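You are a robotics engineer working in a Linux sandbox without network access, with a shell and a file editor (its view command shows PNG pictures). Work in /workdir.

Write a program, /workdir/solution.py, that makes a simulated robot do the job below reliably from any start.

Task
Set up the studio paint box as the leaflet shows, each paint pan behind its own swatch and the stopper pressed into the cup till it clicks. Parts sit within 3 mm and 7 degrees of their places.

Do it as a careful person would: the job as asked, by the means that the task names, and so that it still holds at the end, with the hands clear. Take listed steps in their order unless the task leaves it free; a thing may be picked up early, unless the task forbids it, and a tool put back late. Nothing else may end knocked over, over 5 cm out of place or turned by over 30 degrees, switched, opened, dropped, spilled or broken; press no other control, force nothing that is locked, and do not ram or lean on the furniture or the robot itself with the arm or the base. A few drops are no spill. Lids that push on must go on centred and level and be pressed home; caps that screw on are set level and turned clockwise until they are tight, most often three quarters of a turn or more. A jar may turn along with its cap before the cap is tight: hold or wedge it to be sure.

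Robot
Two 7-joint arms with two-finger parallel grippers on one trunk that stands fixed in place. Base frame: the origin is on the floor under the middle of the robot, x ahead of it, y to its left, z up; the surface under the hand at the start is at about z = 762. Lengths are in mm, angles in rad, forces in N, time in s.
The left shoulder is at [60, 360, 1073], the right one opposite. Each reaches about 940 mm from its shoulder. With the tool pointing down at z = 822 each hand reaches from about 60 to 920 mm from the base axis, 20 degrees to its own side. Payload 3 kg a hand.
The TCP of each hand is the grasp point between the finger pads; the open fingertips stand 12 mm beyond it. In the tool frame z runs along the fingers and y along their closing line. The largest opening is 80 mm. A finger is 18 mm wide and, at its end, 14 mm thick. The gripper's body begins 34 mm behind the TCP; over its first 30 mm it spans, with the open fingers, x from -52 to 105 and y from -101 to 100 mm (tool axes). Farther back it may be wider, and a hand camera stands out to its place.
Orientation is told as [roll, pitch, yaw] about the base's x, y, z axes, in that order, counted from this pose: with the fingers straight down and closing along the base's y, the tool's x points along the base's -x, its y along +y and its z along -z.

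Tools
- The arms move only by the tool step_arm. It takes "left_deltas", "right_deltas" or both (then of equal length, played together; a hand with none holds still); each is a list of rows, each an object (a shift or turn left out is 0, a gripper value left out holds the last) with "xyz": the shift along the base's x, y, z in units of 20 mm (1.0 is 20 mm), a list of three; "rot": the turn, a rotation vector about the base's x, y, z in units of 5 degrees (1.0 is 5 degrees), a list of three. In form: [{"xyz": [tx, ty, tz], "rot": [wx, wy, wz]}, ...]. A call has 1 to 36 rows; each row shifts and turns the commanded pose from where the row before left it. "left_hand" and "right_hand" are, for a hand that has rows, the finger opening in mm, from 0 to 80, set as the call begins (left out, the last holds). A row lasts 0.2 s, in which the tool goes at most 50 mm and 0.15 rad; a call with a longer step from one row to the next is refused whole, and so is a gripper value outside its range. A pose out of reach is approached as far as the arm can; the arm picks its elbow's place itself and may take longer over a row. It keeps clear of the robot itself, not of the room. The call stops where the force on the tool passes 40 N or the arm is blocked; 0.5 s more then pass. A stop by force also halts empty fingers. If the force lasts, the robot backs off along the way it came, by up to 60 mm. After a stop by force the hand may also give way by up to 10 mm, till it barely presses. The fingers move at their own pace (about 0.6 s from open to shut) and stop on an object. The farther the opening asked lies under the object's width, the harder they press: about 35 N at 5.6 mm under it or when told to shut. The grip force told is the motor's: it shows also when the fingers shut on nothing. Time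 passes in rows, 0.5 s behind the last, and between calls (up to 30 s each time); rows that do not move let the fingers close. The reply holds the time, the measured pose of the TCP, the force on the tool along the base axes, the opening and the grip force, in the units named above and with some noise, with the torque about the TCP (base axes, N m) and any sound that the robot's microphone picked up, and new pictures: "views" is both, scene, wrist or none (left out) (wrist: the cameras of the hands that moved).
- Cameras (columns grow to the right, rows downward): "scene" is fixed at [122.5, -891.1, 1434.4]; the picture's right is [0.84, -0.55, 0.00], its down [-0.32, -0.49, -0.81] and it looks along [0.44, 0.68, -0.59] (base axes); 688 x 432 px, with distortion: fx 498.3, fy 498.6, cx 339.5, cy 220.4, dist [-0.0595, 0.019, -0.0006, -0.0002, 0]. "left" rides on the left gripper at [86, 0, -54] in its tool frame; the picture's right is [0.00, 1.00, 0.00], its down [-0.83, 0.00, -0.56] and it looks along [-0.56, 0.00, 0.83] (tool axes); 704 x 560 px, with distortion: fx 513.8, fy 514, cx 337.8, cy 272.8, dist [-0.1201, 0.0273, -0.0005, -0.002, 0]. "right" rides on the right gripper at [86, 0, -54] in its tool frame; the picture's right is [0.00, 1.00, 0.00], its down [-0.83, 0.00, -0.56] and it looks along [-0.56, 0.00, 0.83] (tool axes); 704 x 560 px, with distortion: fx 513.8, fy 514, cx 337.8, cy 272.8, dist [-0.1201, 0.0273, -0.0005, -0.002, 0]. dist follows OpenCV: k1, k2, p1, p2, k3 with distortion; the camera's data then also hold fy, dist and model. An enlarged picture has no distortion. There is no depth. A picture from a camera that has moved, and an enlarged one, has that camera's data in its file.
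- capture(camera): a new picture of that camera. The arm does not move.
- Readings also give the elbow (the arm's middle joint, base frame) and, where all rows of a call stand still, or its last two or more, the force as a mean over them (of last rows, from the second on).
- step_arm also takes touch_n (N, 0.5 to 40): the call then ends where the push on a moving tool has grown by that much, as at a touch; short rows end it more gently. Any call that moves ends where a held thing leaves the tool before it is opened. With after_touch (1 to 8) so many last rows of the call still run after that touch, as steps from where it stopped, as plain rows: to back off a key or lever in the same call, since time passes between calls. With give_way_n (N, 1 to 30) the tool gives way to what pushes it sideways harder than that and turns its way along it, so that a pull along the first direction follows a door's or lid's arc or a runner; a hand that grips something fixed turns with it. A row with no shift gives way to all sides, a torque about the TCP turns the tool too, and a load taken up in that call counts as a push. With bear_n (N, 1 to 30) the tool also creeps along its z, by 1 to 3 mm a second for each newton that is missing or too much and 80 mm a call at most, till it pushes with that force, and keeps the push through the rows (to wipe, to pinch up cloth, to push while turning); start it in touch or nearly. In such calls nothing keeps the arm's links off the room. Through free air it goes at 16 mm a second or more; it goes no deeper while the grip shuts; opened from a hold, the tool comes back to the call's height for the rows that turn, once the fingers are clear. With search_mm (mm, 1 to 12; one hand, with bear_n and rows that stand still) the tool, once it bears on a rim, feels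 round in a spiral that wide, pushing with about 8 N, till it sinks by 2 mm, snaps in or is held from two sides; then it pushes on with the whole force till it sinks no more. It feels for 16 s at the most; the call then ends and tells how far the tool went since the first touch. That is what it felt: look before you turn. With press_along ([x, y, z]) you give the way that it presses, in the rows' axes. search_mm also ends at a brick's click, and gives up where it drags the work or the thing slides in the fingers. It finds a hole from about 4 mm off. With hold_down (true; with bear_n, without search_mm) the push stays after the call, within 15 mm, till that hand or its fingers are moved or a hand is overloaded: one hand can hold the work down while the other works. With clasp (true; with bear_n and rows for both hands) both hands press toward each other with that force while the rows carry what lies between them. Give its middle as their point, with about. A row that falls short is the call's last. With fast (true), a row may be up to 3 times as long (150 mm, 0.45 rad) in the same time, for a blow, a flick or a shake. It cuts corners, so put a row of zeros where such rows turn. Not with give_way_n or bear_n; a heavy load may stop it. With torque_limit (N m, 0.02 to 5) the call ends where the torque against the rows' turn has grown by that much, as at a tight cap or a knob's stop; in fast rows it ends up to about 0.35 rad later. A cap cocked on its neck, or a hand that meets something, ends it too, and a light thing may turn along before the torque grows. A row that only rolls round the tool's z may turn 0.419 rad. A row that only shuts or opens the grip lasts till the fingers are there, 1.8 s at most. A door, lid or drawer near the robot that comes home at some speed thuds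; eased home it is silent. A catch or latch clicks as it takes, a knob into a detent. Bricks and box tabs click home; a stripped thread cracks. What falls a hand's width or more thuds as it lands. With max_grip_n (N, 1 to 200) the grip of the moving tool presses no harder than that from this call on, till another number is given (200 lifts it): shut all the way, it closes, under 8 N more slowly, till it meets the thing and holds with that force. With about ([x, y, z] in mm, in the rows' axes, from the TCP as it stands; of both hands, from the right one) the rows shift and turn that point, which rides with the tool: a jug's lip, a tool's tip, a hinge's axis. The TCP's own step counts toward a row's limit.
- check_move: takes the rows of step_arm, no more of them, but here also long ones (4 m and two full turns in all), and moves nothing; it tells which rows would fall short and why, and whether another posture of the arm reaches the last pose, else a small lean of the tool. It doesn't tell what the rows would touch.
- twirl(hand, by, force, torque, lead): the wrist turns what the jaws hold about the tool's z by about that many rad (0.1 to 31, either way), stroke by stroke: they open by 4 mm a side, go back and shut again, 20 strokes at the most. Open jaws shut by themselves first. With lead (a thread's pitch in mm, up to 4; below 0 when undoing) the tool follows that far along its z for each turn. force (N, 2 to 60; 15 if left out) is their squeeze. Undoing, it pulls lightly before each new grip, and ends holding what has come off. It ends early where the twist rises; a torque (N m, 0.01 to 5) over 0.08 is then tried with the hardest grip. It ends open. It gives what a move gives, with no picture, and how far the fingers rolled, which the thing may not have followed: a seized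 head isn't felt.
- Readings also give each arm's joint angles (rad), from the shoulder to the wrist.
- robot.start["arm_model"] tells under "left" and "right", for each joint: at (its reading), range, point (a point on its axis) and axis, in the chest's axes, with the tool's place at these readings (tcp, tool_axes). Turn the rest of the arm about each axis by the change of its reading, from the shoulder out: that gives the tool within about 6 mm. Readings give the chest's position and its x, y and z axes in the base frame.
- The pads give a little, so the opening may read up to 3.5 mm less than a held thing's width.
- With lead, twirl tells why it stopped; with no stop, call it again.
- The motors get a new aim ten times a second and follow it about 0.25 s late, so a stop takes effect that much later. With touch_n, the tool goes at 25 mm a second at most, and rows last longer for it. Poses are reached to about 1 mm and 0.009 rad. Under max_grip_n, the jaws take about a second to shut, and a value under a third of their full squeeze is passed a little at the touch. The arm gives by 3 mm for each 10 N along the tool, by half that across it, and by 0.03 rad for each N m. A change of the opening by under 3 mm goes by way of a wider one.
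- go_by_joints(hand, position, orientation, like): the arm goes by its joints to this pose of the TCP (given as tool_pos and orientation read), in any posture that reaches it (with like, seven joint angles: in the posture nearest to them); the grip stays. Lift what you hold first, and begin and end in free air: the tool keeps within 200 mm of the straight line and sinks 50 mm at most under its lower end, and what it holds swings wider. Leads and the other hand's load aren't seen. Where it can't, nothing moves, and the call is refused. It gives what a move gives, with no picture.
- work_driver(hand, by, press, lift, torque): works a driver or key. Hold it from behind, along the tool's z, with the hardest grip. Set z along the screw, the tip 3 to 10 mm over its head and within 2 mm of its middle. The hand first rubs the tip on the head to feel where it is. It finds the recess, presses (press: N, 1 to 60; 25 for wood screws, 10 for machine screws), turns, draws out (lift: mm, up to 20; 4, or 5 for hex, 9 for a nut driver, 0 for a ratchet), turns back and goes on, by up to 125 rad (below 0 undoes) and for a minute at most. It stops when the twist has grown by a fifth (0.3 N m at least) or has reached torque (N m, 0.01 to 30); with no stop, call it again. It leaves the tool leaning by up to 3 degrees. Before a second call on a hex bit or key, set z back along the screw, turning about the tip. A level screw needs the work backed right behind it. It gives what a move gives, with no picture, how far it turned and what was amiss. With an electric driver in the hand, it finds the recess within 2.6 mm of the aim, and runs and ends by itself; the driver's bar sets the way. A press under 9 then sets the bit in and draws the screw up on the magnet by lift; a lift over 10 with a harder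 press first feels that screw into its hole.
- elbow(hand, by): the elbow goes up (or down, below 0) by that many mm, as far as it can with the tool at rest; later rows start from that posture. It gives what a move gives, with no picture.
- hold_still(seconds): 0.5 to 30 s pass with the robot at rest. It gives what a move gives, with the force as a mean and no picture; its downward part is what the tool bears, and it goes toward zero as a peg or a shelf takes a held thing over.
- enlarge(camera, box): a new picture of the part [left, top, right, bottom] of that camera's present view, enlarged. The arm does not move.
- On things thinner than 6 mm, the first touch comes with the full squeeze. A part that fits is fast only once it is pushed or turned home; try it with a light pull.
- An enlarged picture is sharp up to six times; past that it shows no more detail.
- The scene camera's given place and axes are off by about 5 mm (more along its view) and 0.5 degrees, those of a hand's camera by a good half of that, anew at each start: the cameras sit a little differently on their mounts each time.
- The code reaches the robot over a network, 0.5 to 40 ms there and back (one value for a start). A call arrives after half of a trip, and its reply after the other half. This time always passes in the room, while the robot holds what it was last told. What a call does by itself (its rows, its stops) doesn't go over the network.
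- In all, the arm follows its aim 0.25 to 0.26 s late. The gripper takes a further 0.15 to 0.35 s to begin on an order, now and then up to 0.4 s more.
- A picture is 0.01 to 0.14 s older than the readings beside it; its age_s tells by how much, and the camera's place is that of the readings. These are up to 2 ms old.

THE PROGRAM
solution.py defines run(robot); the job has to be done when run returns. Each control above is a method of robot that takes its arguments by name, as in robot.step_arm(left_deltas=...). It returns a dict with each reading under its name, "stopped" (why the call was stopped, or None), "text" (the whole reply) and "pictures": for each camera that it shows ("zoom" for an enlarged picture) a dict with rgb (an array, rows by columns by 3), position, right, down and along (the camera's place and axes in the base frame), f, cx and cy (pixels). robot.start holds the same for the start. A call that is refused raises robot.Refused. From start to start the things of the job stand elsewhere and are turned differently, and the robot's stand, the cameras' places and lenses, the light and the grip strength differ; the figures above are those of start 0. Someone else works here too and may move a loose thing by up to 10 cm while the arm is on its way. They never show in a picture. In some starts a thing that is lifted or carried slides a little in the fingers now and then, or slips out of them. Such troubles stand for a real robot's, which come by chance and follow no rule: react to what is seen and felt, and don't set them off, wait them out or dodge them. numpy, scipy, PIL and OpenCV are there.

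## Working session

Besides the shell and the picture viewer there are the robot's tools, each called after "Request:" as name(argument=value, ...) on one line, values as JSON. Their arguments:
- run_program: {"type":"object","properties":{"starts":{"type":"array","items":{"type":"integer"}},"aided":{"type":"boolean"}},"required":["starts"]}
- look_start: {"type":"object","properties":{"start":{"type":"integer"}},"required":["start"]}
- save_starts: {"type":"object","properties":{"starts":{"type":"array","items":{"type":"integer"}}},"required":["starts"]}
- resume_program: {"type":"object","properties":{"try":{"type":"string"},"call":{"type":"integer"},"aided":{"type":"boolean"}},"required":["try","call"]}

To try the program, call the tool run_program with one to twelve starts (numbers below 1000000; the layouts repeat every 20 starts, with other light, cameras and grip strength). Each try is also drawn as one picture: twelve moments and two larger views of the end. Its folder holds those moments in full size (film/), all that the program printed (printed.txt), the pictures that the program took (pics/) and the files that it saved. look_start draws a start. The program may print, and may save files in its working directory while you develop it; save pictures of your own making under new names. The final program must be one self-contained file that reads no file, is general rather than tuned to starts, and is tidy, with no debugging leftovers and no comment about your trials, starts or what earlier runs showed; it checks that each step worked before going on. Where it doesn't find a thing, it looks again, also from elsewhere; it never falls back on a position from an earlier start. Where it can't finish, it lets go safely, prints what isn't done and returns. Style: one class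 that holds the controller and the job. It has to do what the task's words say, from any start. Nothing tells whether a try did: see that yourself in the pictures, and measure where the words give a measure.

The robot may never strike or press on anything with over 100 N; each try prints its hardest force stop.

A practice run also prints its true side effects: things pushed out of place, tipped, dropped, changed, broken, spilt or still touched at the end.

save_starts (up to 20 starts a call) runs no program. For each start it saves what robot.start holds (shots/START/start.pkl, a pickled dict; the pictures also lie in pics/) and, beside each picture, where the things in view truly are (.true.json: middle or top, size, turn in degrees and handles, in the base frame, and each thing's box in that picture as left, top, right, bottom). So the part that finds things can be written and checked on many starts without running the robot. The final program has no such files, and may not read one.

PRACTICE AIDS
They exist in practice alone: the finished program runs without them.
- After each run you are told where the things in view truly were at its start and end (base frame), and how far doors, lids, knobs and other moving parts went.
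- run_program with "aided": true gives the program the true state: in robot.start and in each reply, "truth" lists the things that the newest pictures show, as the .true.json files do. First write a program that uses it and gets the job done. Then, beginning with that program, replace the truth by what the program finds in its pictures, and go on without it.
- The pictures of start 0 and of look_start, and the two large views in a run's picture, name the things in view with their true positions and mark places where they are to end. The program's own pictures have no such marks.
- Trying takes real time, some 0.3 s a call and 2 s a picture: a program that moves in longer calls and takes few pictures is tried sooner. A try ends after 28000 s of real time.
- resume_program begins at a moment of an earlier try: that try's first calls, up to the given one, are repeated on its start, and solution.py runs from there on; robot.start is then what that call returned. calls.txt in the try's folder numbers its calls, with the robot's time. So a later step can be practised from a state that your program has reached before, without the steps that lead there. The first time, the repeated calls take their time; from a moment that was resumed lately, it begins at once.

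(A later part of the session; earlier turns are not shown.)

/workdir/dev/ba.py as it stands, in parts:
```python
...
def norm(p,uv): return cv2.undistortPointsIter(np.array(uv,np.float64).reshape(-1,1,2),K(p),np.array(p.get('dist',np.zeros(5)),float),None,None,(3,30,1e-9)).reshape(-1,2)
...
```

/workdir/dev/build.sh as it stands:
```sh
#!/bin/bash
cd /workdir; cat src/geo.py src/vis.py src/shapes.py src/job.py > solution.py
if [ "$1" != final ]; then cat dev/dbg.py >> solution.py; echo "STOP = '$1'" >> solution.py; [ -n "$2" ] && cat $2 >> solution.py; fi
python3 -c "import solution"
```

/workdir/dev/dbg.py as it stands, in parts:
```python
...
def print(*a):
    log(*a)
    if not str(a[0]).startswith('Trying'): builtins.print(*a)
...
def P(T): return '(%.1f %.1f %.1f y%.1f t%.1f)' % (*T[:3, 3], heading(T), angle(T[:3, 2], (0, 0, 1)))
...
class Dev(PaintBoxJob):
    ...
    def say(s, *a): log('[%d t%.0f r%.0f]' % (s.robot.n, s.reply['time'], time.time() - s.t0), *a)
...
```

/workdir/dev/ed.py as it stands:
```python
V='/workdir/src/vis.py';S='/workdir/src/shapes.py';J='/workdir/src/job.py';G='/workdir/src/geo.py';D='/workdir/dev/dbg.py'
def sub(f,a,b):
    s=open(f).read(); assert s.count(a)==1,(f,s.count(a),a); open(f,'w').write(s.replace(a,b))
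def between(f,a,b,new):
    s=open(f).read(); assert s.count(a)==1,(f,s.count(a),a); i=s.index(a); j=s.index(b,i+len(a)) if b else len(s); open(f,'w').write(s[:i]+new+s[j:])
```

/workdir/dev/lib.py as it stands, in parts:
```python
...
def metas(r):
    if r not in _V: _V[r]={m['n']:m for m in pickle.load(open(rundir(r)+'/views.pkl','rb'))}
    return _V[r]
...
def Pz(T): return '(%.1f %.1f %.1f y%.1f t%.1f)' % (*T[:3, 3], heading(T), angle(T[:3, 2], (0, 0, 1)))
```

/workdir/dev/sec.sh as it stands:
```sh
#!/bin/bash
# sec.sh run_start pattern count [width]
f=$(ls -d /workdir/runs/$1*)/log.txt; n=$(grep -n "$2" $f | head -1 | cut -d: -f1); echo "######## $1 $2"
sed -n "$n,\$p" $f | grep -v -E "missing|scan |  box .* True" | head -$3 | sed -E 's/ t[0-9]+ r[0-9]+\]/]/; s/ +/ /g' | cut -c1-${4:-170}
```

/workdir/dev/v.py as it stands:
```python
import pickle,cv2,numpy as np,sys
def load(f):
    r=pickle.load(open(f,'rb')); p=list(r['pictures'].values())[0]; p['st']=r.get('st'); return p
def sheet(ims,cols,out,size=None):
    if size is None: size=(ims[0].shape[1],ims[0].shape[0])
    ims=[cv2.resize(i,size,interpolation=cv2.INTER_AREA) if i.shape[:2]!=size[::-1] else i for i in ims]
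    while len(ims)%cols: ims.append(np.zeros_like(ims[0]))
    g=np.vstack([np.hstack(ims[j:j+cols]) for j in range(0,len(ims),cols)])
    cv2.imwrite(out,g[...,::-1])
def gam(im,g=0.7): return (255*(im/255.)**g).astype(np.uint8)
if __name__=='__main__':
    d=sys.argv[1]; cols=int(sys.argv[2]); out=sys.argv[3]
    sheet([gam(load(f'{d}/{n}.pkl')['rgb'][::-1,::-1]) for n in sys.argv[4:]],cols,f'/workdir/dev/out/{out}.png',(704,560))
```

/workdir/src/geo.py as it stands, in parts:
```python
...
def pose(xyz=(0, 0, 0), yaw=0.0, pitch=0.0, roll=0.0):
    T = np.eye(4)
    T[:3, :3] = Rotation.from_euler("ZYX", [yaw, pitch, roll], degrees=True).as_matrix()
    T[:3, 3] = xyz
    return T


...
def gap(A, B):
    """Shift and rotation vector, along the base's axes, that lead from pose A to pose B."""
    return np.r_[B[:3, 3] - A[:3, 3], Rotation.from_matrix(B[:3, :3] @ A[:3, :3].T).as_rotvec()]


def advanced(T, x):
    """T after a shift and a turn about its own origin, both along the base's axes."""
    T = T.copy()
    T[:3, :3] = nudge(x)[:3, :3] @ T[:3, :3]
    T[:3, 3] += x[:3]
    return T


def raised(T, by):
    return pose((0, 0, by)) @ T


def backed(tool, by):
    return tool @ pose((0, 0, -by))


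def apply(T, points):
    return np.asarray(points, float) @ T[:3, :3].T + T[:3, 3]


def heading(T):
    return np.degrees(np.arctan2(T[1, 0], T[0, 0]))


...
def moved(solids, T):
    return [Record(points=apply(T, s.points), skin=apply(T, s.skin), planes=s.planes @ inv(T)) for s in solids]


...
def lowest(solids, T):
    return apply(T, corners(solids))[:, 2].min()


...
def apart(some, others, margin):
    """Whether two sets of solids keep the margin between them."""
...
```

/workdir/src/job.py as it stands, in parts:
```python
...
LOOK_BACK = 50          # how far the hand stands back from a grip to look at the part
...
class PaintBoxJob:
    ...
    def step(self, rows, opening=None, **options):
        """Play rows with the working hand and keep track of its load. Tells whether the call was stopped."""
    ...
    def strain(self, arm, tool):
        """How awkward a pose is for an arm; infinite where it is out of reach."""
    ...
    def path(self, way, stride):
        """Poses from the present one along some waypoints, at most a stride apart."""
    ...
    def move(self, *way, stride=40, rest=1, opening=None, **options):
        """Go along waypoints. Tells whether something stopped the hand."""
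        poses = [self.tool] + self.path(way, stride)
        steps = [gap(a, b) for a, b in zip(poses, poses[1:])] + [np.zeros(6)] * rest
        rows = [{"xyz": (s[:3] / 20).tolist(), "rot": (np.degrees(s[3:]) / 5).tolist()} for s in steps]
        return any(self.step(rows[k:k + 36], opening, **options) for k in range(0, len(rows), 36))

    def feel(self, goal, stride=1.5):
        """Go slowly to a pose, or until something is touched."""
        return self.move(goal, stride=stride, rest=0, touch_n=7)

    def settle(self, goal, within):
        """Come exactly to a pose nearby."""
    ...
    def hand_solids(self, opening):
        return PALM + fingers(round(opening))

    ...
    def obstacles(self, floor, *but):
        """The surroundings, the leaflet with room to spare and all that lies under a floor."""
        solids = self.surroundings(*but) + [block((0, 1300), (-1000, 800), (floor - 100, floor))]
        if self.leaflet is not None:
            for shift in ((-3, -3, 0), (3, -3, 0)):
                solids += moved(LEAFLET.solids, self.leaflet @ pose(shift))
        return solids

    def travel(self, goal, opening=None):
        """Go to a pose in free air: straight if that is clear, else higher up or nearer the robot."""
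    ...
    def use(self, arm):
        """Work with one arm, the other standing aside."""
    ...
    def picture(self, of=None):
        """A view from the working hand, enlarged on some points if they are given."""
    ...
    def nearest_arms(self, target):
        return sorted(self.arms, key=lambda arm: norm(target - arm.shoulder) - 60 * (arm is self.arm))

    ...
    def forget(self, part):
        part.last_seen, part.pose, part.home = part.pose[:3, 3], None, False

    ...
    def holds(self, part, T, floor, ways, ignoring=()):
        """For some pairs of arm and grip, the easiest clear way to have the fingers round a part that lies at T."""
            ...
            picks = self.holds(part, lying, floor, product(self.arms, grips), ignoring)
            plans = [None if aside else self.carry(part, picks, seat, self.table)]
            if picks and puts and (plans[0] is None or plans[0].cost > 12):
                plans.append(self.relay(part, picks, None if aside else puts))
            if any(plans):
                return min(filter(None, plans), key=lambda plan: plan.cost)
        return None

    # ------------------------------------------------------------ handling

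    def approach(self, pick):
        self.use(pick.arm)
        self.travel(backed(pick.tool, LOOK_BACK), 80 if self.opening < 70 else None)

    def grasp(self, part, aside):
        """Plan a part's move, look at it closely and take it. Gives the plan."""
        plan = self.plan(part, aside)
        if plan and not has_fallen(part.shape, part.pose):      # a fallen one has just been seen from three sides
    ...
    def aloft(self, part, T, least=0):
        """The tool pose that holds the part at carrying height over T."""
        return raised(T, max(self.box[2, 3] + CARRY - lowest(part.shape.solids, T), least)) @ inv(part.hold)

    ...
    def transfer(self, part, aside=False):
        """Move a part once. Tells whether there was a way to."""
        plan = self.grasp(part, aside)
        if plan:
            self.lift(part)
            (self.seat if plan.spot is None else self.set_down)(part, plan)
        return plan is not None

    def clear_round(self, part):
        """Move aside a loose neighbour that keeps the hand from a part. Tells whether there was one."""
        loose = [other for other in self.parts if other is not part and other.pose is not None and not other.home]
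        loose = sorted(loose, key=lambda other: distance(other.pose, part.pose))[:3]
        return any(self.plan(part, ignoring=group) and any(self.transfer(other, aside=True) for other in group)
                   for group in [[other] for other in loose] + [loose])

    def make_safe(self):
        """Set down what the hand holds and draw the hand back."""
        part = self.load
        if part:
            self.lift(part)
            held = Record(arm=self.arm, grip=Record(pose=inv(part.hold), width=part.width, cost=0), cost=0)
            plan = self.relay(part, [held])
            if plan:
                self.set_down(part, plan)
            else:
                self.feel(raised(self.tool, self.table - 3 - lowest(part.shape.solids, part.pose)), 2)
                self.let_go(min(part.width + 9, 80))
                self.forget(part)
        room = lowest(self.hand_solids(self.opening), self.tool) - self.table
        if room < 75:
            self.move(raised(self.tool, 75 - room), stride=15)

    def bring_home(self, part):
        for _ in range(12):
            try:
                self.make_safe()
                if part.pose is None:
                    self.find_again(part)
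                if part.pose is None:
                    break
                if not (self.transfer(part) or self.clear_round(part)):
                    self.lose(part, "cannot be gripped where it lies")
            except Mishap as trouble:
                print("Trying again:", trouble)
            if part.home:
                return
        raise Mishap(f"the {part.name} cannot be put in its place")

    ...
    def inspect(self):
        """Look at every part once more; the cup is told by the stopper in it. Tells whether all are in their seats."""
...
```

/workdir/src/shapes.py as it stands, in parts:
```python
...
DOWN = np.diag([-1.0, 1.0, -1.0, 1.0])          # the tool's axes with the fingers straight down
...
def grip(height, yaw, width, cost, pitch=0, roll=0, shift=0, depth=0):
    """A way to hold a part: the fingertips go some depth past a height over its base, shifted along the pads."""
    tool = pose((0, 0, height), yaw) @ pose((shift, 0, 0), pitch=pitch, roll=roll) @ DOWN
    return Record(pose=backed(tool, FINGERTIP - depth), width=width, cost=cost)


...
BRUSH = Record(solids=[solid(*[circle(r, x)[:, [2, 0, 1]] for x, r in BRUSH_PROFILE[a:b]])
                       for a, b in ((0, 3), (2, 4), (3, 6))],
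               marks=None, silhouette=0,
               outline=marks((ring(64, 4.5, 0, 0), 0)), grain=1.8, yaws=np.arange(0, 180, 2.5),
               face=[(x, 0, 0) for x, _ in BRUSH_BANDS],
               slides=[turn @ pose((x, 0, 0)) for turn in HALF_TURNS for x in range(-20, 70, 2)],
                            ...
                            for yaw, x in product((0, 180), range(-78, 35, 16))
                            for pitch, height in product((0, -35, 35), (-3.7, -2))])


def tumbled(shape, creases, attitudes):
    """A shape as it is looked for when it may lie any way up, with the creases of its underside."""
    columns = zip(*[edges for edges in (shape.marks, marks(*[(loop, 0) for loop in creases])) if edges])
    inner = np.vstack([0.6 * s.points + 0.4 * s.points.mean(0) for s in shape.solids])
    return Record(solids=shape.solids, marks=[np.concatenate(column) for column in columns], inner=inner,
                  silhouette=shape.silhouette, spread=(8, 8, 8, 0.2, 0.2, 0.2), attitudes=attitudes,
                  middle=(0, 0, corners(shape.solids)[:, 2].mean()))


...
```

```bash
cd /workdir && cat dev/dbg.py; for s in 146 155 157; do bash dev/sec.sh 013_start$s "DROP brush" 14; done
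```

```text
# ================= development wrapper =================
import time, pickle, traceback, builtins
np.set_printoptions(suppress=True, linewidth=200, precision=1)
LOG = open('log.txt', 'w', buffering=1)
def log(*a): builtins.print(*a, file=LOG)
def print(*a):
    log(*a)
    if not str(a[0]).startswith('Trying'): builtins.print(*a)
_refine = refine
NAMES = {id(v): k for k, v in dict(BOX=BOX, LEAFLET=LEAFLET, PAN=PAN, WHITE_PAN=WHITE_PAN, DISH=DISH, CUP=CUP, STOPPER=STOPPER, BRUSH=BRUSH).items()}
NAMES.update({id(s.tumbled): NAMES[id(s)] + '.tumbled' for s in SHAPES if s.tumbled})
def P(T): return '(%.1f %.1f %.1f y%.1f t%.1f)' % (*T[:3, 3], heading(T), angle(T[:3, 2], (0, 0, 1)))
def refine(shape, guess, views, *a, **k):
    f = _refine(shape, guess, views, *a, **k); view = views[-1]
    if hasattr(view, 'log'): view.log.append((NAMES[id(shape)], guess, f.pose, f.score, f.share))
    return f
class Counter:
    def __init__(s, robot): s._r = robot; s.n = 0; s.truth = []; s.start = robot.start; s.Refused = robot.Refused
    def __getattr__(s, k):
        f = getattr(s._r, k)
        def g(**kw):
            s.n += 1
            r = f(**kw)
            if r.get('truth'): s.truth = r['truth']
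            return r
        return g
class Dev(PaintBoxJob):
    def __init__(s, robot):
        s.ul = []; s.views = []; s.t0 = time.time(); super().__init__(Counter(robot))
    def say(s, *a): log('[%d t%.0f r%.0f]' % (s.robot.n, s.reply['time'], time.time() - s.t0), *a)
    def step(s, rows, opening=None, **o):
        try: return super().step(rows, opening, **o)
        finally:
            r = s.reply; extra = r.get('heard') or ''
            if (r['stopped'] and 'as much as was asked' not in r['stopped']) or extra or 'bear_n' in o:
                s.say('   step:', (r['stopped'] or '')[:70], extra, P(s.tool @ DOWN), r[s.arm.name + '_contact_force'], s.opening)
    def picture(s, of=None):
        v = super().picture(of); v.log = []; s.last = v
        v.meta = dict(n=s.robot.n, arm=s.arm.name, zoom=of is not None, eye=v.eye, mounted=v.mounted, tool=s.tool, opening=s.opening, log=v.log, box=s.box, drift=s.arm.drift, white=s.arm.white,
                      parts={p.name: p.pose for p in s.parts}, tints=dict(s.arm.tints), leaflet=s.leaflet, table=s.table, best=[])
        s.views.append(v.meta)
        return v
    def best(s):
        l = max(s.last.log, key=lambda l: l[3], default=None)
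        return 'none' if l is None else 'fit %s s%.2f v%.2f n%d moved %s' % (P(l[2]), l[3], l[4], len(s.last.log), gap(l[1], l[2])[:3])
    def see_box(s, v):
        b = s.box; ok = super().see_box(v); s.say('  box', s.arm.name, ok, s.best()); return ok
    def find_leaflet(s):
        try: super().find_leaflet()
        finally: s.say('leaflet', s.best())
    def calibrate(s):
        super().calibrate(); s.say('calibrated', s.arm.name, s.arm.fix[:3, 3].round(2).tolist(), gap(pose(), s.arm.fix)[3:] * 1e3, P(s.box), 'white', s.arm.white)
    def unlikeness(s, part, colours, brightness=0.3):
        u = super().unlikeness(part, colours, brightness); s.ul.append((round(float(np.mean(u)), 2), part.name.split()[0])); return u
    def recognise(s, shape, guess, others):
        s.ul = []; f = super().recognise(shape, guess, others); v = s.last
        s.say('  see', NAMES[id(shape)], f.part and f.part.name, P(f.pose), 's%.2f/%.2f v%.2f' % (v.log[0][3], v.log[1][3], v.log[0][4]), gap(guess, f.pose)[:3], sorted(s.ul)[:2]); return f
    def fit_tumbled(s, part, views, centre, span, rise, *a):
        view = views[-1]; t = time.process_time()
        k = len(view.log); f = super().fit_tumbled(part, views, centre, span, rise, *a)
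        view.meta['best'].append((part.name, [v.meta['n'] for v in views], centre, span, rise, a, f and f.pose, s.truth(part)))
        s.say('  tumbled', part.name, 'pics', *[v.meta['n'] for v in views], centre[:2], span, f and '%s s%.2f m%.2f v%.2f' % (P(f.pose), f.score, f.merit, f.share), 'top %.2f' % max([l[3] for l in view.log[k:]], default=0), s.true(part, f), '%.0fs' % (time.process_time() - t)); return f
    def truth(s, part):
        things = s.robot.truth['things'] if isinstance(s.robot.truth, dict) else s.robot.truth
        t = [t for t in things if part.name.split()[0] in t['name'] and ('pan' in t['name']) == ('pan' in part.name) and not (part.name == 'cup' and 'stopper' in t['name'])]
        return t[0] if t else None
    def joints(s): return np.round(s.reply[s.arm.name + '_joint angles'], 2).tolist()
    def park(s):
        j = s.joints(); c = s.contorted(); super().park()
        if c: s.say('  UNWIND', s.arm.name, j, s.joints(), s.reply['stopped'], P(s.tool @ DOWN))
    def true(s, part, f):
        t = s.truth(part)
        if not t: return ''
        return 'TRUE %s t%s %s' % (t['centre'], t.get('tilt'), '' if f is None else apply(f.pose, part.shape.tumbled.middle) - t['centre'])
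    def measure_in_fingers(s, part):
        h = part.hold
        try: super().measure_in_fingers(part)
        finally: s.say('  in fingers', s.best(), 'slid', apply(part.hold @ inv(h), (0, 0, 8)) - (0, 0, 8), np.degrees(gap(h, part.hold)[3:]), 'w', s.opening)
    def scan(s, view):
        s.say('scan', s.arm.name, P(s.tool @ DOWN)); super().scan(view); s.say('  missing', [p.name for p in s.parts if p.pose is None])
    def plan(s, part, *a, **k):
        t = time.time(); p = super().plan(part, *a, **k)
        s.say('  plan', part.name, None if p is None else '%s w%d open %d/%d cost %.1f pick %s put %s %s' % (p.pick.arm.name, p.pick.grip.width, p.pick.opening, p.put.opening, p.cost, P(p.pick.tool @ DOWN), P(p.put.tool @ DOWN), 'RELAY t%.0f' % tilt(p.spot) if p.spot is not None else ''), '%.1fs' % (time.time() - t)); return p
    def set_fingers(s, opening):
        f = s.reply[s.arm.name + '_contact_force']; super().set_fingers(opening)
        if opening == 0: s.say('  shut', s.opening, P(s.tool @ DOWN), f[2], s.reply[s.arm.name + '_contact_force'][2], s.arm.name, s.joints())
    def lower(s, part, T):
        r = super().lower(part, T); s.say('  lowered', part.name, 'short %.1f' % r, gap(T, part.pose)[:2], s.reply['stopped'] is not None, s.reply[s.arm.name + '_contact_force']); return r
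    def let_go(s, opening):
        if tilt(s.tool @ DOWN) > 20: s.say('  let go', P(s.load.pose), P(s.tool @ DOWN), s.reply[s.arm.name + '_joint angles'])
        super().let_go(opening)
    def settle(s, goal, within):
        n = s.robot.n
        try: super().settle(goal, within)
        finally:
            e = gap(s.tool, goal)
            if s.robot.n - n > 3: s.say('  settle', s.robot.n - n, e[:3], np.degrees(e[3:]))
    def sits_right(s, part):
        ok = super().sits_right(part); s.say('  SEAT', part.name, ok, apply(inv(s.box), part.pose[:3, 3]) - part.seat[:3, 3]); return ok
    def bring_home(s, part):
        s.say('==', part.name, s.arm.name, s.joints())
        if STOP == part.name: raise Mishap('dev stop')
        super().bring_home(part)
def run(robot):
    job = Dev(robot)
    try: job.run()
    except Exception: print(traceback.format_exc())
    job.say('end'); pickle.dump(job.views, open('views.pkl', 'wb'))
######## 013_start146 DROP brush
[382] DROP brush plain (567.6 -150.8 818.6 y-90.3 t11.7) [23.1 -0. -0. ]
Trying again: the brush was dropped
[387] see BRUSH brush (623.5 -151.9 789.2 y-90.1 t0.0) s0.97/0.98 v0.96 [ 0.3 -1.8 -3.7] [(0.11, 'brush')]
[387] plan brush None 6.7s
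[387] plan brush None 8.5s
Trying again: the brush cannot be gripped where it lies
[390] see BRUSH brush (623.6 -151.8 789.3 y-90.1 t0.0) s0.97/0.97 v0.94 [ 0.9 1.5 -3.6] [(0.12, 'brush')]
[390] plan brush None 7.2s
[390] plan brush None 5.0s
Trying again: the brush cannot be gripped where it lies
[393] see BRUSH brush (623.6 -151.9 789.4 y-90.1 t0.0) s0.97/0.97 v0.95 [ 0.3 1.3 -3.5] [(0.11, 'brush')]
[393] plan brush None 6.2s
[393] plan brush None 11.2s
Trying again: the brush cannot be gripped where it lies
######## 013_start155 DROP brush
[601] DROP brush plain (587.2 -143.7 816.6 y-92.3 t11.7) [23.1 -0.8 -0. ]
Trying again: the brush was dropped
[606] see BRUSH brush (619.1 -146.8 789.6 y-92.0 t0.0) s0.97/0.97 v0.95 [ 0.7 1.4 -3.5] [(0.14, 'brush')]
[606] plan brush None 6.3s
[606] plan brush None 6.3s
Trying again: the brush cannot be gripped where it lies
[609] see BRUSH brush (619.2 -146.8 789.6 y-92.0 t0.0) s0.97/0.97 v0.92 [ 1.7 1.9 -3.5] [(0.13, 'brush')]
[609] plan brush None 7.3s
[609] plan brush None 5.9s
Trying again: the brush cannot be gripped where it lies
[612] see BRUSH brush (619.2 -146.6 789.7 y-92.0 t0.0) s0.96/0.95 v0.92 [ 1.7 1.9 -3.4] [(0.14, 'brush')]
[612] plan brush None 5.8s
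[612] plan brush None 5.7s
Trying again: the brush cannot be gripped where it lies
######## 013_start157 DROP brush
[564] DROP brush plain (638.3 -131.6 816.2 y-90.0 t8.0) [-10.7 -26.4 0. ]
Trying again: the brush was dropped
[570] see BRUSH brush (608.7 -167.2 787.5 y-90.0 t0.0) s0.96/0.97 v0.89 [ 0.9 1.3 -4.8] [(0.12, 'brush')]
[570] plan brush None 8.0s
[570] plan brush None 8.0s
Trying again: the brush cannot be gripped where it lies
[573] see BRUSH brush (608.8 -167.2 787.7 y-90.0 t0.0) s0.93/0.93 v0.89 [ 0.8 -1. -4.6] [(0.12, 'brush')]
[573] plan brush None 8.2s
[573] plan brush None 5.9s
Trying again: the brush cannot be gripped where it lies
[576] see BRUSH brush (608.7 -167.0 787.6 y-90.0 t0.0) s0.92/0.92 v0.88 [ 0.3 -0.2 -4.7] [(0.12, 'brush')]
[576] plan brush None 8.2s
[576] plan brush None 8.0s
Trying again: the brush cannot be gripped where it lies
```

```bash
cd /workdir && python - <<'E'
import sys; sys.path.insert(0,'dev')
from lib import *
for s in (146,155,157):
    M=metas(f'13.{s}')
    last=None
    for n,m in M.items():
        T=m['parts']['brush']
        if T is not None and m['parts']['stopper'] is not None and abs((inv(m['box'])@T)[1,3])<100 and abs((inv(m['box'])@T)[0,3])<150:
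            last=(n,T,m['box'])
    print(s,last[0],Pz(inv(last[2])@last[1]),Pz(last[2]), list(m.keys()))
E
```

```text
Traceback (most recent call last):
  File "<stdin>", line 10, in <module>
TypeError: 'NoneType' object is not subscriptable
```

```bash
cd /workdir && python - <<'E'
import sys; sys.path.insert(0,'dev')
from lib import *
for s in (146,155,157):
    M=metas(f'13.{s}')
    L=[(n,l,m) for n,m in M.items() for l in m['log'] if l[0]=='BRUSH' and l[3]>0.9]
    n,l,m=L[-1]
    print(s,n,Pz(inv(m['box'])@l[2]),Pz(m['box']), 'leaflet', Pz(inv(m['box'])@m['leaflet']))
import glob
for d in sorted(glob.glob('/workdir/runs/01[12]_*')):
    m=list(metas(d.split('/')[-1][:3]+'.'+d.split('start')[-1]).values())[-1]
    print(d[-3:], Pz(inv(m['box'])@m['leaflet']))
E
ls runs/013_start146/film runs/013_start146/pics | tail -5; sed -n '378,392p' runs/013_start146/calls.txt
```

```text
146 417 (-38.4 56.4 3.6 y0.0 t0.1) (567.1 -190.2 785.7 y-90.1 t0.1) leaflet (90.6 104.1 -28.5 y-1.2 t0.2)
155 636 (-38.7 56.5 3.3 y0.1 t0.1) (561.3 -183.1 786.0 y-92.1 t0.1) leaflet (90.3 114.4 -27.9 y3.1 t0.8)
157 601 (-29.4 -20.1 4.4 y-0.1 t1.3) (628.9 -196.6 784.2 y-90.0 t1.1) leaflet (87.6 138.6 -26.2 y-0.0 t1.1)
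120 (104.8 147.4 -27.8 y-3.1 t0.7)
121 (82.5 104.2 -22.6 y-1.8 t0.5)
122 (107.8 115.1 -27.8 y-1.5 t0.5)
123 (92.9 135.6 -23.2 y-0.1 t0.9)
124 (90.4 123.9 -27.0 y1.7 t0.9)
125 (93.1 120.8 -24.5 y1.2 t0.2)
136 (85.8 107.1 -21.2 y-1.1 t0.1)
137 (86.2 145.3 -29.9 y1.0 t0.9)
138 (104.9 128.5 -30.6 y-2.5 t1.0)
139 (92.5 130.4 -25.0 y1.5 t0.7)
126 (90.9 109.4 -27.2 y-1.6 t0.5)
127 (84.2 111.6 -26.6 y-1.6 t0.6)
128 (89.4 113.3 -26.3 y1.4 t0.3)
129 (79.1 119.0 -20.1 y2.8 t0.2)
130 (88.5 117.5 -25.3 y3.7 t0.2)
131 (106.5 129.4 -28.5 y-6.0 t1.1)
132 (86.3 130.6 -27.3 y-1.9 t1.0)
133 (91.3 109.5 -23.2 y-1.6 t0.5)
134 (73.6 114.8 -26.9 y2.4 t0.3)
135 (95.7 113.9 -25.2 y2.8 t0.5)
464_zoom.png
466_right.json
466_right.png
467_zoom.json
467_zoom.png
378 586.4 s step_arm
379 588.9 s step_arm
380 590.4 s step_arm
381 592.0 s step_arm
382 594.7 s step_arm
383 596.2 s step_arm
384 597.5 s step_arm
385 601.1 s step_arm
386 601.1 s capture
387 602.1 s enlarge
388 613.8 s step_arm
389 613.9 s capture
390 614.7 s enlarge
391 625.7 s step_arm
392 625.8 s capture
```

```bash
cd /workdir/dev && cat > e49.py <<'E'
from ed import *
sub(S, '''                            for pitch, height in product((0, -35, 35), (-3.7, -2))])
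''', '''                            for pitch, height in product((0, -35, 35), (-3.7, -2))])
BRUSH_TOUCHES = [pose((x, 0, 0)) @ grip(3, yaw, 0, 0, pitch, shift=shift).pose      # shut fingers on top of its handle
                 for pitch, shift, x, yaw in product((0, -15, 15), (0, -2, 2, -4, 4, -6, 6, -8, 8),
                                                     (0, -20, 20, -40, -60), (-90, 90))]
''')
sub(J, '''    # ------------------------------------------------------------ handling
''', '''    def plan_drag(self, part):
        """The arm, its pose on the brush and the shift lengthwise that bring the brush to where it can be gripped."""
        lying = pose(part.pose[:3, 3], heading(part.pose))
        floor = lowest(BRUSH.solids, lying) - 1
        around = self.obstacles(floor, part)
        for by in (-45, 45, -90, 90):
            shifts = [pose(lying[:3, 0] * along) for along in np.linspace(0, by, 7)]
            if not (all(apart(moved(BRUSH.solids, raised(shift @ lying, 1)), around, -1.5) for shift in shifts)
                    and self.holds(part, shifts[-1] @ lying, floor, product(self.arms, BRUSH.spare_grips))):
                continue
            for touch, arm in product(BRUSH_TOUCHES, self.nearest_arms(lying[:3, 3])):
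                if all(self.strain(arm, tool) < np.inf and apart(moved(self.hand_solids(0), tool), around, 1.5)
                       for tool in (shift @ lying @ touch for shift in shifts)):
                    return Record(arm=arm, tool=lying @ touch, shift=shifts[-1])
        return None

    # ------------------------------------------------------------ handling
''')
sub(J, '''    def make_safe(self):
''', '''    def drag_out(self, part):
        """Draw the brush, under the shut fingers, out of a gap that is too narrow for a grip. Tells whether it can be."""
        plan = self.plan_drag(part) if part.shape is BRUSH else None
        if plan:
            self.use(plan.arm)
            self.travel(backed(plan.tool, LOOK_BACK), 0)
            self.picture()                      # for the hand's exact pose
            self.settle(backed(plan.tool, 10), 0.8)
            if self.feel(backed(plan.tool, -3)):
                self.move(plan.shift @ self.tool, stride=4, bear_n=5)
            self.move(backed(self.tool, LOOK_BACK), stride=10)
            self.forget(part)
        return plan is not None

    def make_safe(self):
''')
sub(J, "if not (self.transfer(part) or self.clear_round(part)):", "if not (self.transfer(part) or self.clear_round(part) or self.drag_out(part)):")
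E
python e49.py && cat > t50.py <<'E'
from lib import *
class R:
    Refused=Exception
    start=pickle.load(open('/workdir/shots/0/start.pkl','rb'))
def job(r):
    m=list(metas(r).values())[-1]
    j=PaintBoxJob(R); j.box=m['box']; j.leaflet=m['leaflet']; j.table=m['table']
    for p in j.parts: p.pose=j.box@p.seat; p.home=True
    j.parts[-1].home=False
    return j
for r in ('13.146','13.157','11.125','11.121'):
    j=job(r); b=j.parts[-1]
    print(r,Pz(j.box),Pz(inv(j.box)@j.leaflet))
    for u,v,z in ((-38,56.4,3.6),(-38,41.5,4.5),(-29,-20,4.4),(-30,-22.5,4.5),(-40,-5.5,4.5),(-40,83.5,4.5),(-40,93,-21),(-40,100,-21),(-40,-70,4.5)):
        b.pose=j.box@pose((u,v,z)); t=time.time(); p=j.plan_drag(b)
        print('  ',u,v,z,p and (p.arm.name,Pz(inv(j.box)@p.tool@DOWN),(j.box[:3,:3].T@p.shift[:3,3]).round()),'%.1fs'%(time.time()-t))
E
python t50.py
```

```text
13.146 (567.1 -190.2 785.7 y-90.1 t0.1) (90.6 104.1 -28.5 y-1.2 t0.2)
   -38 56.4 3.6 ('right', '(-38.0 48.4 18.3 y90.0 t0.1)', array([-45.,   0.,  -0.])) 1.3s
   -38 41.5 4.5 ('right', '(-38.0 49.5 19.2 y90.0 t0.1)', array([-45.,   0.,  -0.])) 1.2s
   -29 -20 4.4 ('right', '(-29.0 -16.0 19.1 y-90.0 t0.1)', array([-45.,   0.,  -0.])) 1.0s
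   -30 -22.5 4.5 ('right', '(-30.0 -14.5 19.2 y-90.0 t0.1)', array([-45.,   0.,  -0.])) 1.2s
   -40 -5.5 4.5 ('right', '(-40.0 -13.5 19.2 y90.0 t0.1)', array([-45.,   0.,  -0.])) 1.2s
   -40 83.5 4.5 ('right', '(-40.0 91.5 19.2 y90.0 t0.1)', array([-45.,   0.,  -0.])) 1.1s
   -40 93 -21 None 6.8s
   -40 100 -21 None 2.8s
   -40 -70 4.5 ('right', '(-40.0 -76.0 19.2 y90.0 t0.1)', array([-45.,   0.,  -0.])) 1.5s
13.157 (628.9 -196.6 784.2 y-90.0 t1.1) (87.6 138.6 -26.2 y-0.0 t1.1)
   -38 56.4 3.6 ('right', '(-38.0 48.7 18.5 y90.0 t1.1)', array([-45.,  -0.,  -0.])) 1.5s
   -38 41.5 4.5 ('right', '(-38.0 49.8 19.0 y-90.0 t1.1)', array([-45.,  -0.,  -0.])) 1.2s
   -29 -20 4.4 ('right', '(-29.0 -15.7 19.0 y-90.0 t1.1)', array([-45.,  -0.,  -0.])) 1.2s
   -30 -22.5 4.5 ('right', '(-30.0 -14.2 19.0 y-90.0 t1.1)', array([-45.,  -0.,  -0.])) 1.3s
   -40 -5.5 4.5 ('right', '(-40.0 -13.2 19.4 y90.0 t1.1)', array([-45.,  -0.,  -0.])) 1.5s
   -40 83.5 4.5 ('right', '(-40.0 91.8 19.0 y90.0 t1.1)', array([-45.,  -0.,  -0.])) 1.0s
   -40 93 -21 ('right', '(-40.0 99.3 -6.4 y90.0 t1.1)', array([-45.,  -0.,  -0.])) 1.0s
   -40 100 -21 ('right', '(-40.0 100.3 -6.3 y90.0 t1.1)', array([-45.,  -0.,  -0.])) 0.8s
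   -40 -70 4.5 ('right', '(-40.0 -75.7 19.3 y90.0 t1.1)', array([-45.,  -0.,  -0.])) 1.1s
11.125 (751.0 -186.5 785.9 y-91.3 t0.1) (93.1 120.8 -24.5 y1.2 t0.2)
   -38 56.4 3.6 None 2.3s
   -38 41.5 4.5 ('right', '(-38.0 49.5 19.2 y-90.0 t0.1)', array([-45.,   0.,   0.])) 0.7s
   -29 -20 4.4 ('right', '(-29.0 -16.0 19.1 y-90.0 t0.1)', array([-45.,   0.,   0.])) 1.1s
   -30 -22.5 4.5 ('right', '(-30.0 -14.5 19.2 y-90.0 t0.1)', array([-45.,   0.,   0.])) 0.9s
   -40 -5.5 4.5 ('right', '(-40.0 -13.5 19.2 y90.0 t0.1)', array([-45.,   0.,   0.])) 0.7s
   -40 83.5 4.5 None 1.2s
   -40 93 -21 None 1.1s
   -40 100 -21 None 1.0s
   -40 -70 4.5 ('right', '(-40.0 -76.0 19.2 y90.0 t0.1)', array([-45.,   0.,   0.])) 1.1s
11.121 (619.1 -246.1 785.9 y-89.4 t0.2) (82.5 104.2 -22.6 y-1.8 t0.5)
   -38 56.4 3.6 ('right', '(-38.0 48.4 18.3 y90.0 t0.2)', array([-45.,   0.,  -0.])) 1.2s
   -38 41.5 4.5 ('right', '(-38.0 49.5 19.2 y90.0 t0.2)', array([-45.,   0.,  -0.])) 1.0s
   -29 -20 4.4 ('right', '(-29.0 -16.0 19.1 y-90.0 t0.2)', array([-45.,   0.,  -0.])) 0.8s
   -30 -22.5 4.5 ('right', '(-30.0 -14.5 19.2 y-90.0 t0.2)', array([-45.,   0.,  -0.])) 1.0s
   -40 -5.5 4.5 ('right', '(-40.0 -13.5 19.2 y90.0 t0.2)', array([-45.,   0.,  -0.])) 1.1s
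   -40 83.5 4.5 ('right', '(-40.0 91.5 19.2 y90.0 t0.2)', array([-45.,   0.,  -0.])) 1.1s
   -40 93 -21 None 3.7s
   -40 100 -21 None 1.9s
   -40 -70 4.5 ('right', '(-40.0 -76.0 19.2 y90.0 t0.2)', array([-45.,   0.,  -0.])) 0.8s
```

```bash
cd /workdir/dev && cat > e50.py <<'E'
from ed import *
between(S, 'BRUSH_TOUCHES = ', '\n\ndef tumbled', '''BRUSH_TOUCHES = [pose((x, 0, 0)) @ grip(3, yaw, 0, 0, pitch, shift=shift).pose      # shut fingers on top of its handle
                 for pitch, shift, x, yaw in product((0, -12, 12, -24, 24), (0, -2, 2, -4, 4, -6, 6, -8, 8),
                                                     (0, 10, -10, 20, -20, -40, -60), (-90, 90))]
''')
sub(J, "for by in (-45, 45, -90, 90):", "for by in (-35, 35, -60, 60, -90, 90):")
sub(J, '"""Draw the brush, under the shut fingers, out of a gap that is too narrow for a grip. Tells whether it can be."""', '"""Draw the brush, under the shut fingers, out of a gap too narrow for a grip. Tells whether it can be."""')
E
python e50.py && python t50.py && cat > brushdrop.py <<'E'
# practice only: once the job is done, the brush is taken again and let go on its way, several times
Base = Dev
class Dev(Base):
    origin = None
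    def lift(s, part):
        if part.shape is BRUSH and s.origin is None: s.origin = part.pose.copy()
        super().lift(part)
    def plan_drag(s, part):
        t = time.time(); p = super().plan_drag(part)
        s.say('  DRAG plan', P(inv(s.box) @ part.pose), p and (p.arm.name, P(inv(s.box) @ p.tool @ DOWN), (s.box[:3, :3].T @ p.shift[:3, 3]).round()), '%.1fs' % (time.time() - t)); return p
    def stand_back(s):
        rng = np.random.default_rng(int(time.time() * 1000) % 2**31); part = s.parts[-1]
        spots = [(-40, 50), (-40, -14)]; rng.shuffle(spots)
        try:
            for n in range(7):
                if not part.home: break
                plan = s.grasp(part, False); s.lift(part); turn = plan.put.turn
                goal = s.aloft(part, s.box @ part.seat @ turn, 20); d = np.zeros(3)
                u, v, _ = apply(inv(s.box), goal[:3, 3])
                if n < 2:
                    here = pose(s.box[:3, :3] @ (rng.uniform(-5, 20), spots[n][1] - 70, -10)) @ goal
                else:
                    via = pose(s.box[:3, :3] @ (np.clip(u, -116, 25) - u, np.clip(v, -46, 0) - v, 0)) @ goal
                    a = s.aloft(part, s.origin @ turn, 20)
                    for _ in range(50):
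                        f = rng.uniform(0, 1.0); A, B, f = (a, via, f / 0.8) if f < 0.8 else (via, goal, (f - 0.8) / 0.2)
                        here = advanced(A, gap(A, B) * f); d = gap(A, B)[:3]; d *= 20 / norm(d)
                        if s.strain(s.arm, here) < np.inf: break
                s.travel(here)
                s.load = None; s.say('DROP', n, P(inv(s.box) @ part.pose), d)
                s.step([{'xyz': (d / 20).tolist()}] * 2, 35)
                part.pose = s.tool @ part.hold; s.forget(part); s.tries = 0
                s.bring_home(part); print('drop', n, 'recovered')
            s.inspect()
        except (Mishap, s.robot.Refused) as e: print('drop', n, 'FAILED', e)
        super().stand_back()
    def find_again(s, part):
        s.tries = getattr(s, 'tries', 0) + 1
        if part.shape is BRUSH and s.tries > 5: return
        super().find_again(part)
E
cd .. && bash dev/build.sh none dev/brushdrop.py; rm -f log.txt
```

```text
13.146 (567.1 -190.2 785.7 y-90.1 t0.1) (90.6 104.1 -28.5 y-1.2 t0.2)
   -38 56.4 3.6 ('right', '(-18.0 56.4 18.3 y90.0 t0.1)', array([-35.,   0.,  -0.])) 0.9s
   -38 41.5 4.5 ('right', '(-38.0 49.5 19.2 y90.0 t0.1)', array([-35.,   0.,  -0.])) 1.7s
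   -29 -20 4.4 ('right', '(-29.0 -16.0 19.1 y-90.0 t0.1)', array([-35.,   0.,  -0.])) 1.1s
   -30 -22.5 4.5 ('right', '(-30.0 -14.5 19.2 y-90.0 t0.1)', array([-35.,   0.,  -0.])) 1.5s
   -40 -5.5 4.5 ('right', '(-40.0 -13.5 19.2 y90.0 t0.1)', array([-35.,   0.,  -0.])) 1.3s
   -40 83.5 4.5 ('right', '(-20.0 83.5 19.2 y90.0 t0.1)', array([-35.,   0.,  -0.])) 0.9s
   -40 93 -21 None 9.2s
   -40 100 -21 None 5.7s
   -40 -70 4.5 ('right', '(-40.0 -76.0 19.2 y90.0 t0.1)', array([-35.,   0.,  -0.])) 1.0s
13.157 (628.9 -196.6 784.2 y-90.0 t1.1) (87.6 138.6 -26.2 y-0.0 t1.1)
   -38 56.4 3.6 ('right', '(-18.0 56.7 18.3 y-90.0 t1.1)', array([-35.,  -0.,  -0.])) 0.7s
   -38 41.5 4.5 ('right', '(-38.0 49.8 19.0 y-90.0 t1.1)', array([-35.,  -0.,  -0.])) 0.8s
   -29 -20 4.4 ('right', '(-29.0 -15.7 19.0 y-90.0 t1.1)', array([-35.,  -0.,  -0.])) 0.9s
   -30 -22.5 4.5 ('right', '(-30.0 -14.2 19.0 y-90.0 t1.1)', array([-35.,  -0.,  -0.])) 1.0s
   -40 -5.5 4.5 ('right', '(-40.0 -13.2 19.4 y90.0 t1.1)', array([-35.,  -0.,  -0.])) 1.2s
   -40 83.5 4.5 ('right', '(-20.0 83.8 19.2 y90.0 t1.1)', array([-35.,  -0.,  -0.])) 0.6s
   -40 93 -21 ('right', '(-40.0 99.3 -6.4 y90.0 t1.1)', array([-35.,  -0.,  -0.])) 0.7s
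   -40 100 -21 ('right', '(-40.0 100.3 -6.3 y90.0 t1.1)', array([-35.,  -0.,  -0.])) 0.6s
   -40 -70 4.5 ('right', '(-40.0 -75.7 19.3 y90.0 t1.1)', array([-35.,  -0.,  -0.])) 1.0s
11.125 (751.0 -186.5 785.9 y-91.3 t0.1) (93.1 120.8 -24.5 y1.2 t0.2)
   -38 56.4 3.6 None 1.8s
   -38 41.5 4.5 ('right', '(-38.0 49.5 19.2 y-90.0 t0.1)', array([-35.,   0.,   0.])) 0.4s
   -29 -20 4.4 ('right', '(-29.0 -16.0 19.1 y-90.0 t0.1)', array([-35.,   0.,   0.])) 0.6s
   -30 -22.5 4.5 ('right', '(-30.0 -14.5 19.2 y-90.0 t0.1)', array([-35.,   0.,   0.])) 0.7s
   -40 -5.5 4.5 ('right', '(-40.0 -13.5 19.2 y90.0 t0.1)', array([-35.,   0.,   0.])) 0.5s
   -40 83.5 4.5 None 1.2s
   -40 93 -21 None 1.2s
   -40 100 -21 None 1.4s
   -40 -70 4.5 ('right', '(-40.0 -76.0 19.2 y90.0 t0.1)', array([-35.,   0.,   0.])) 0.9s
11.121 (619.1 -246.1 785.9 y-89.4 t0.2) (82.5 104.2 -22.6 y-1.8 t0.5)
   -38 56.4 3.6 ('right', '(-18.0 56.4 18.4 y90.0 t0.2)', array([-35.,   0.,  -0.])) 0.7s
   -38 41.5 4.5 ('right', '(-38.0 49.5 19.2 y90.0 t0.2)', array([-35.,   0.,  -0.])) 0.9s
   -29 -20 4.4 ('right', '(-29.0 -16.0 19.1 y-90.0 t0.2)', array([-35.,   0.,  -0.])) 1.0s
   -30 -22.5 4.5 ('right', '(-30.0 -14.5 19.2 y-90.0 t0.2)', array([-35.,   0.,  -0.])) 1.0s
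   -40 -5.5 4.5 ('right', '(-40.0 -13.5 19.2 y90.0 t0.2)', array([-35.,   0.,  -0.])) 1.0s
   -40 83.5 4.5 ('right', '(-20.0 83.5 19.3 y90.0 t0.2)', array([-35.,   0.,  -0.])) 0.7s
   -40 93 -21 None 8.1s
   -40 100 -21 None 5.2s
   -40 -70 4.5 ('right', '(-40.0 -76.0 19.2 y90.0 t0.2)', array([-35.,   0.,  -0.])) 1.0s
```

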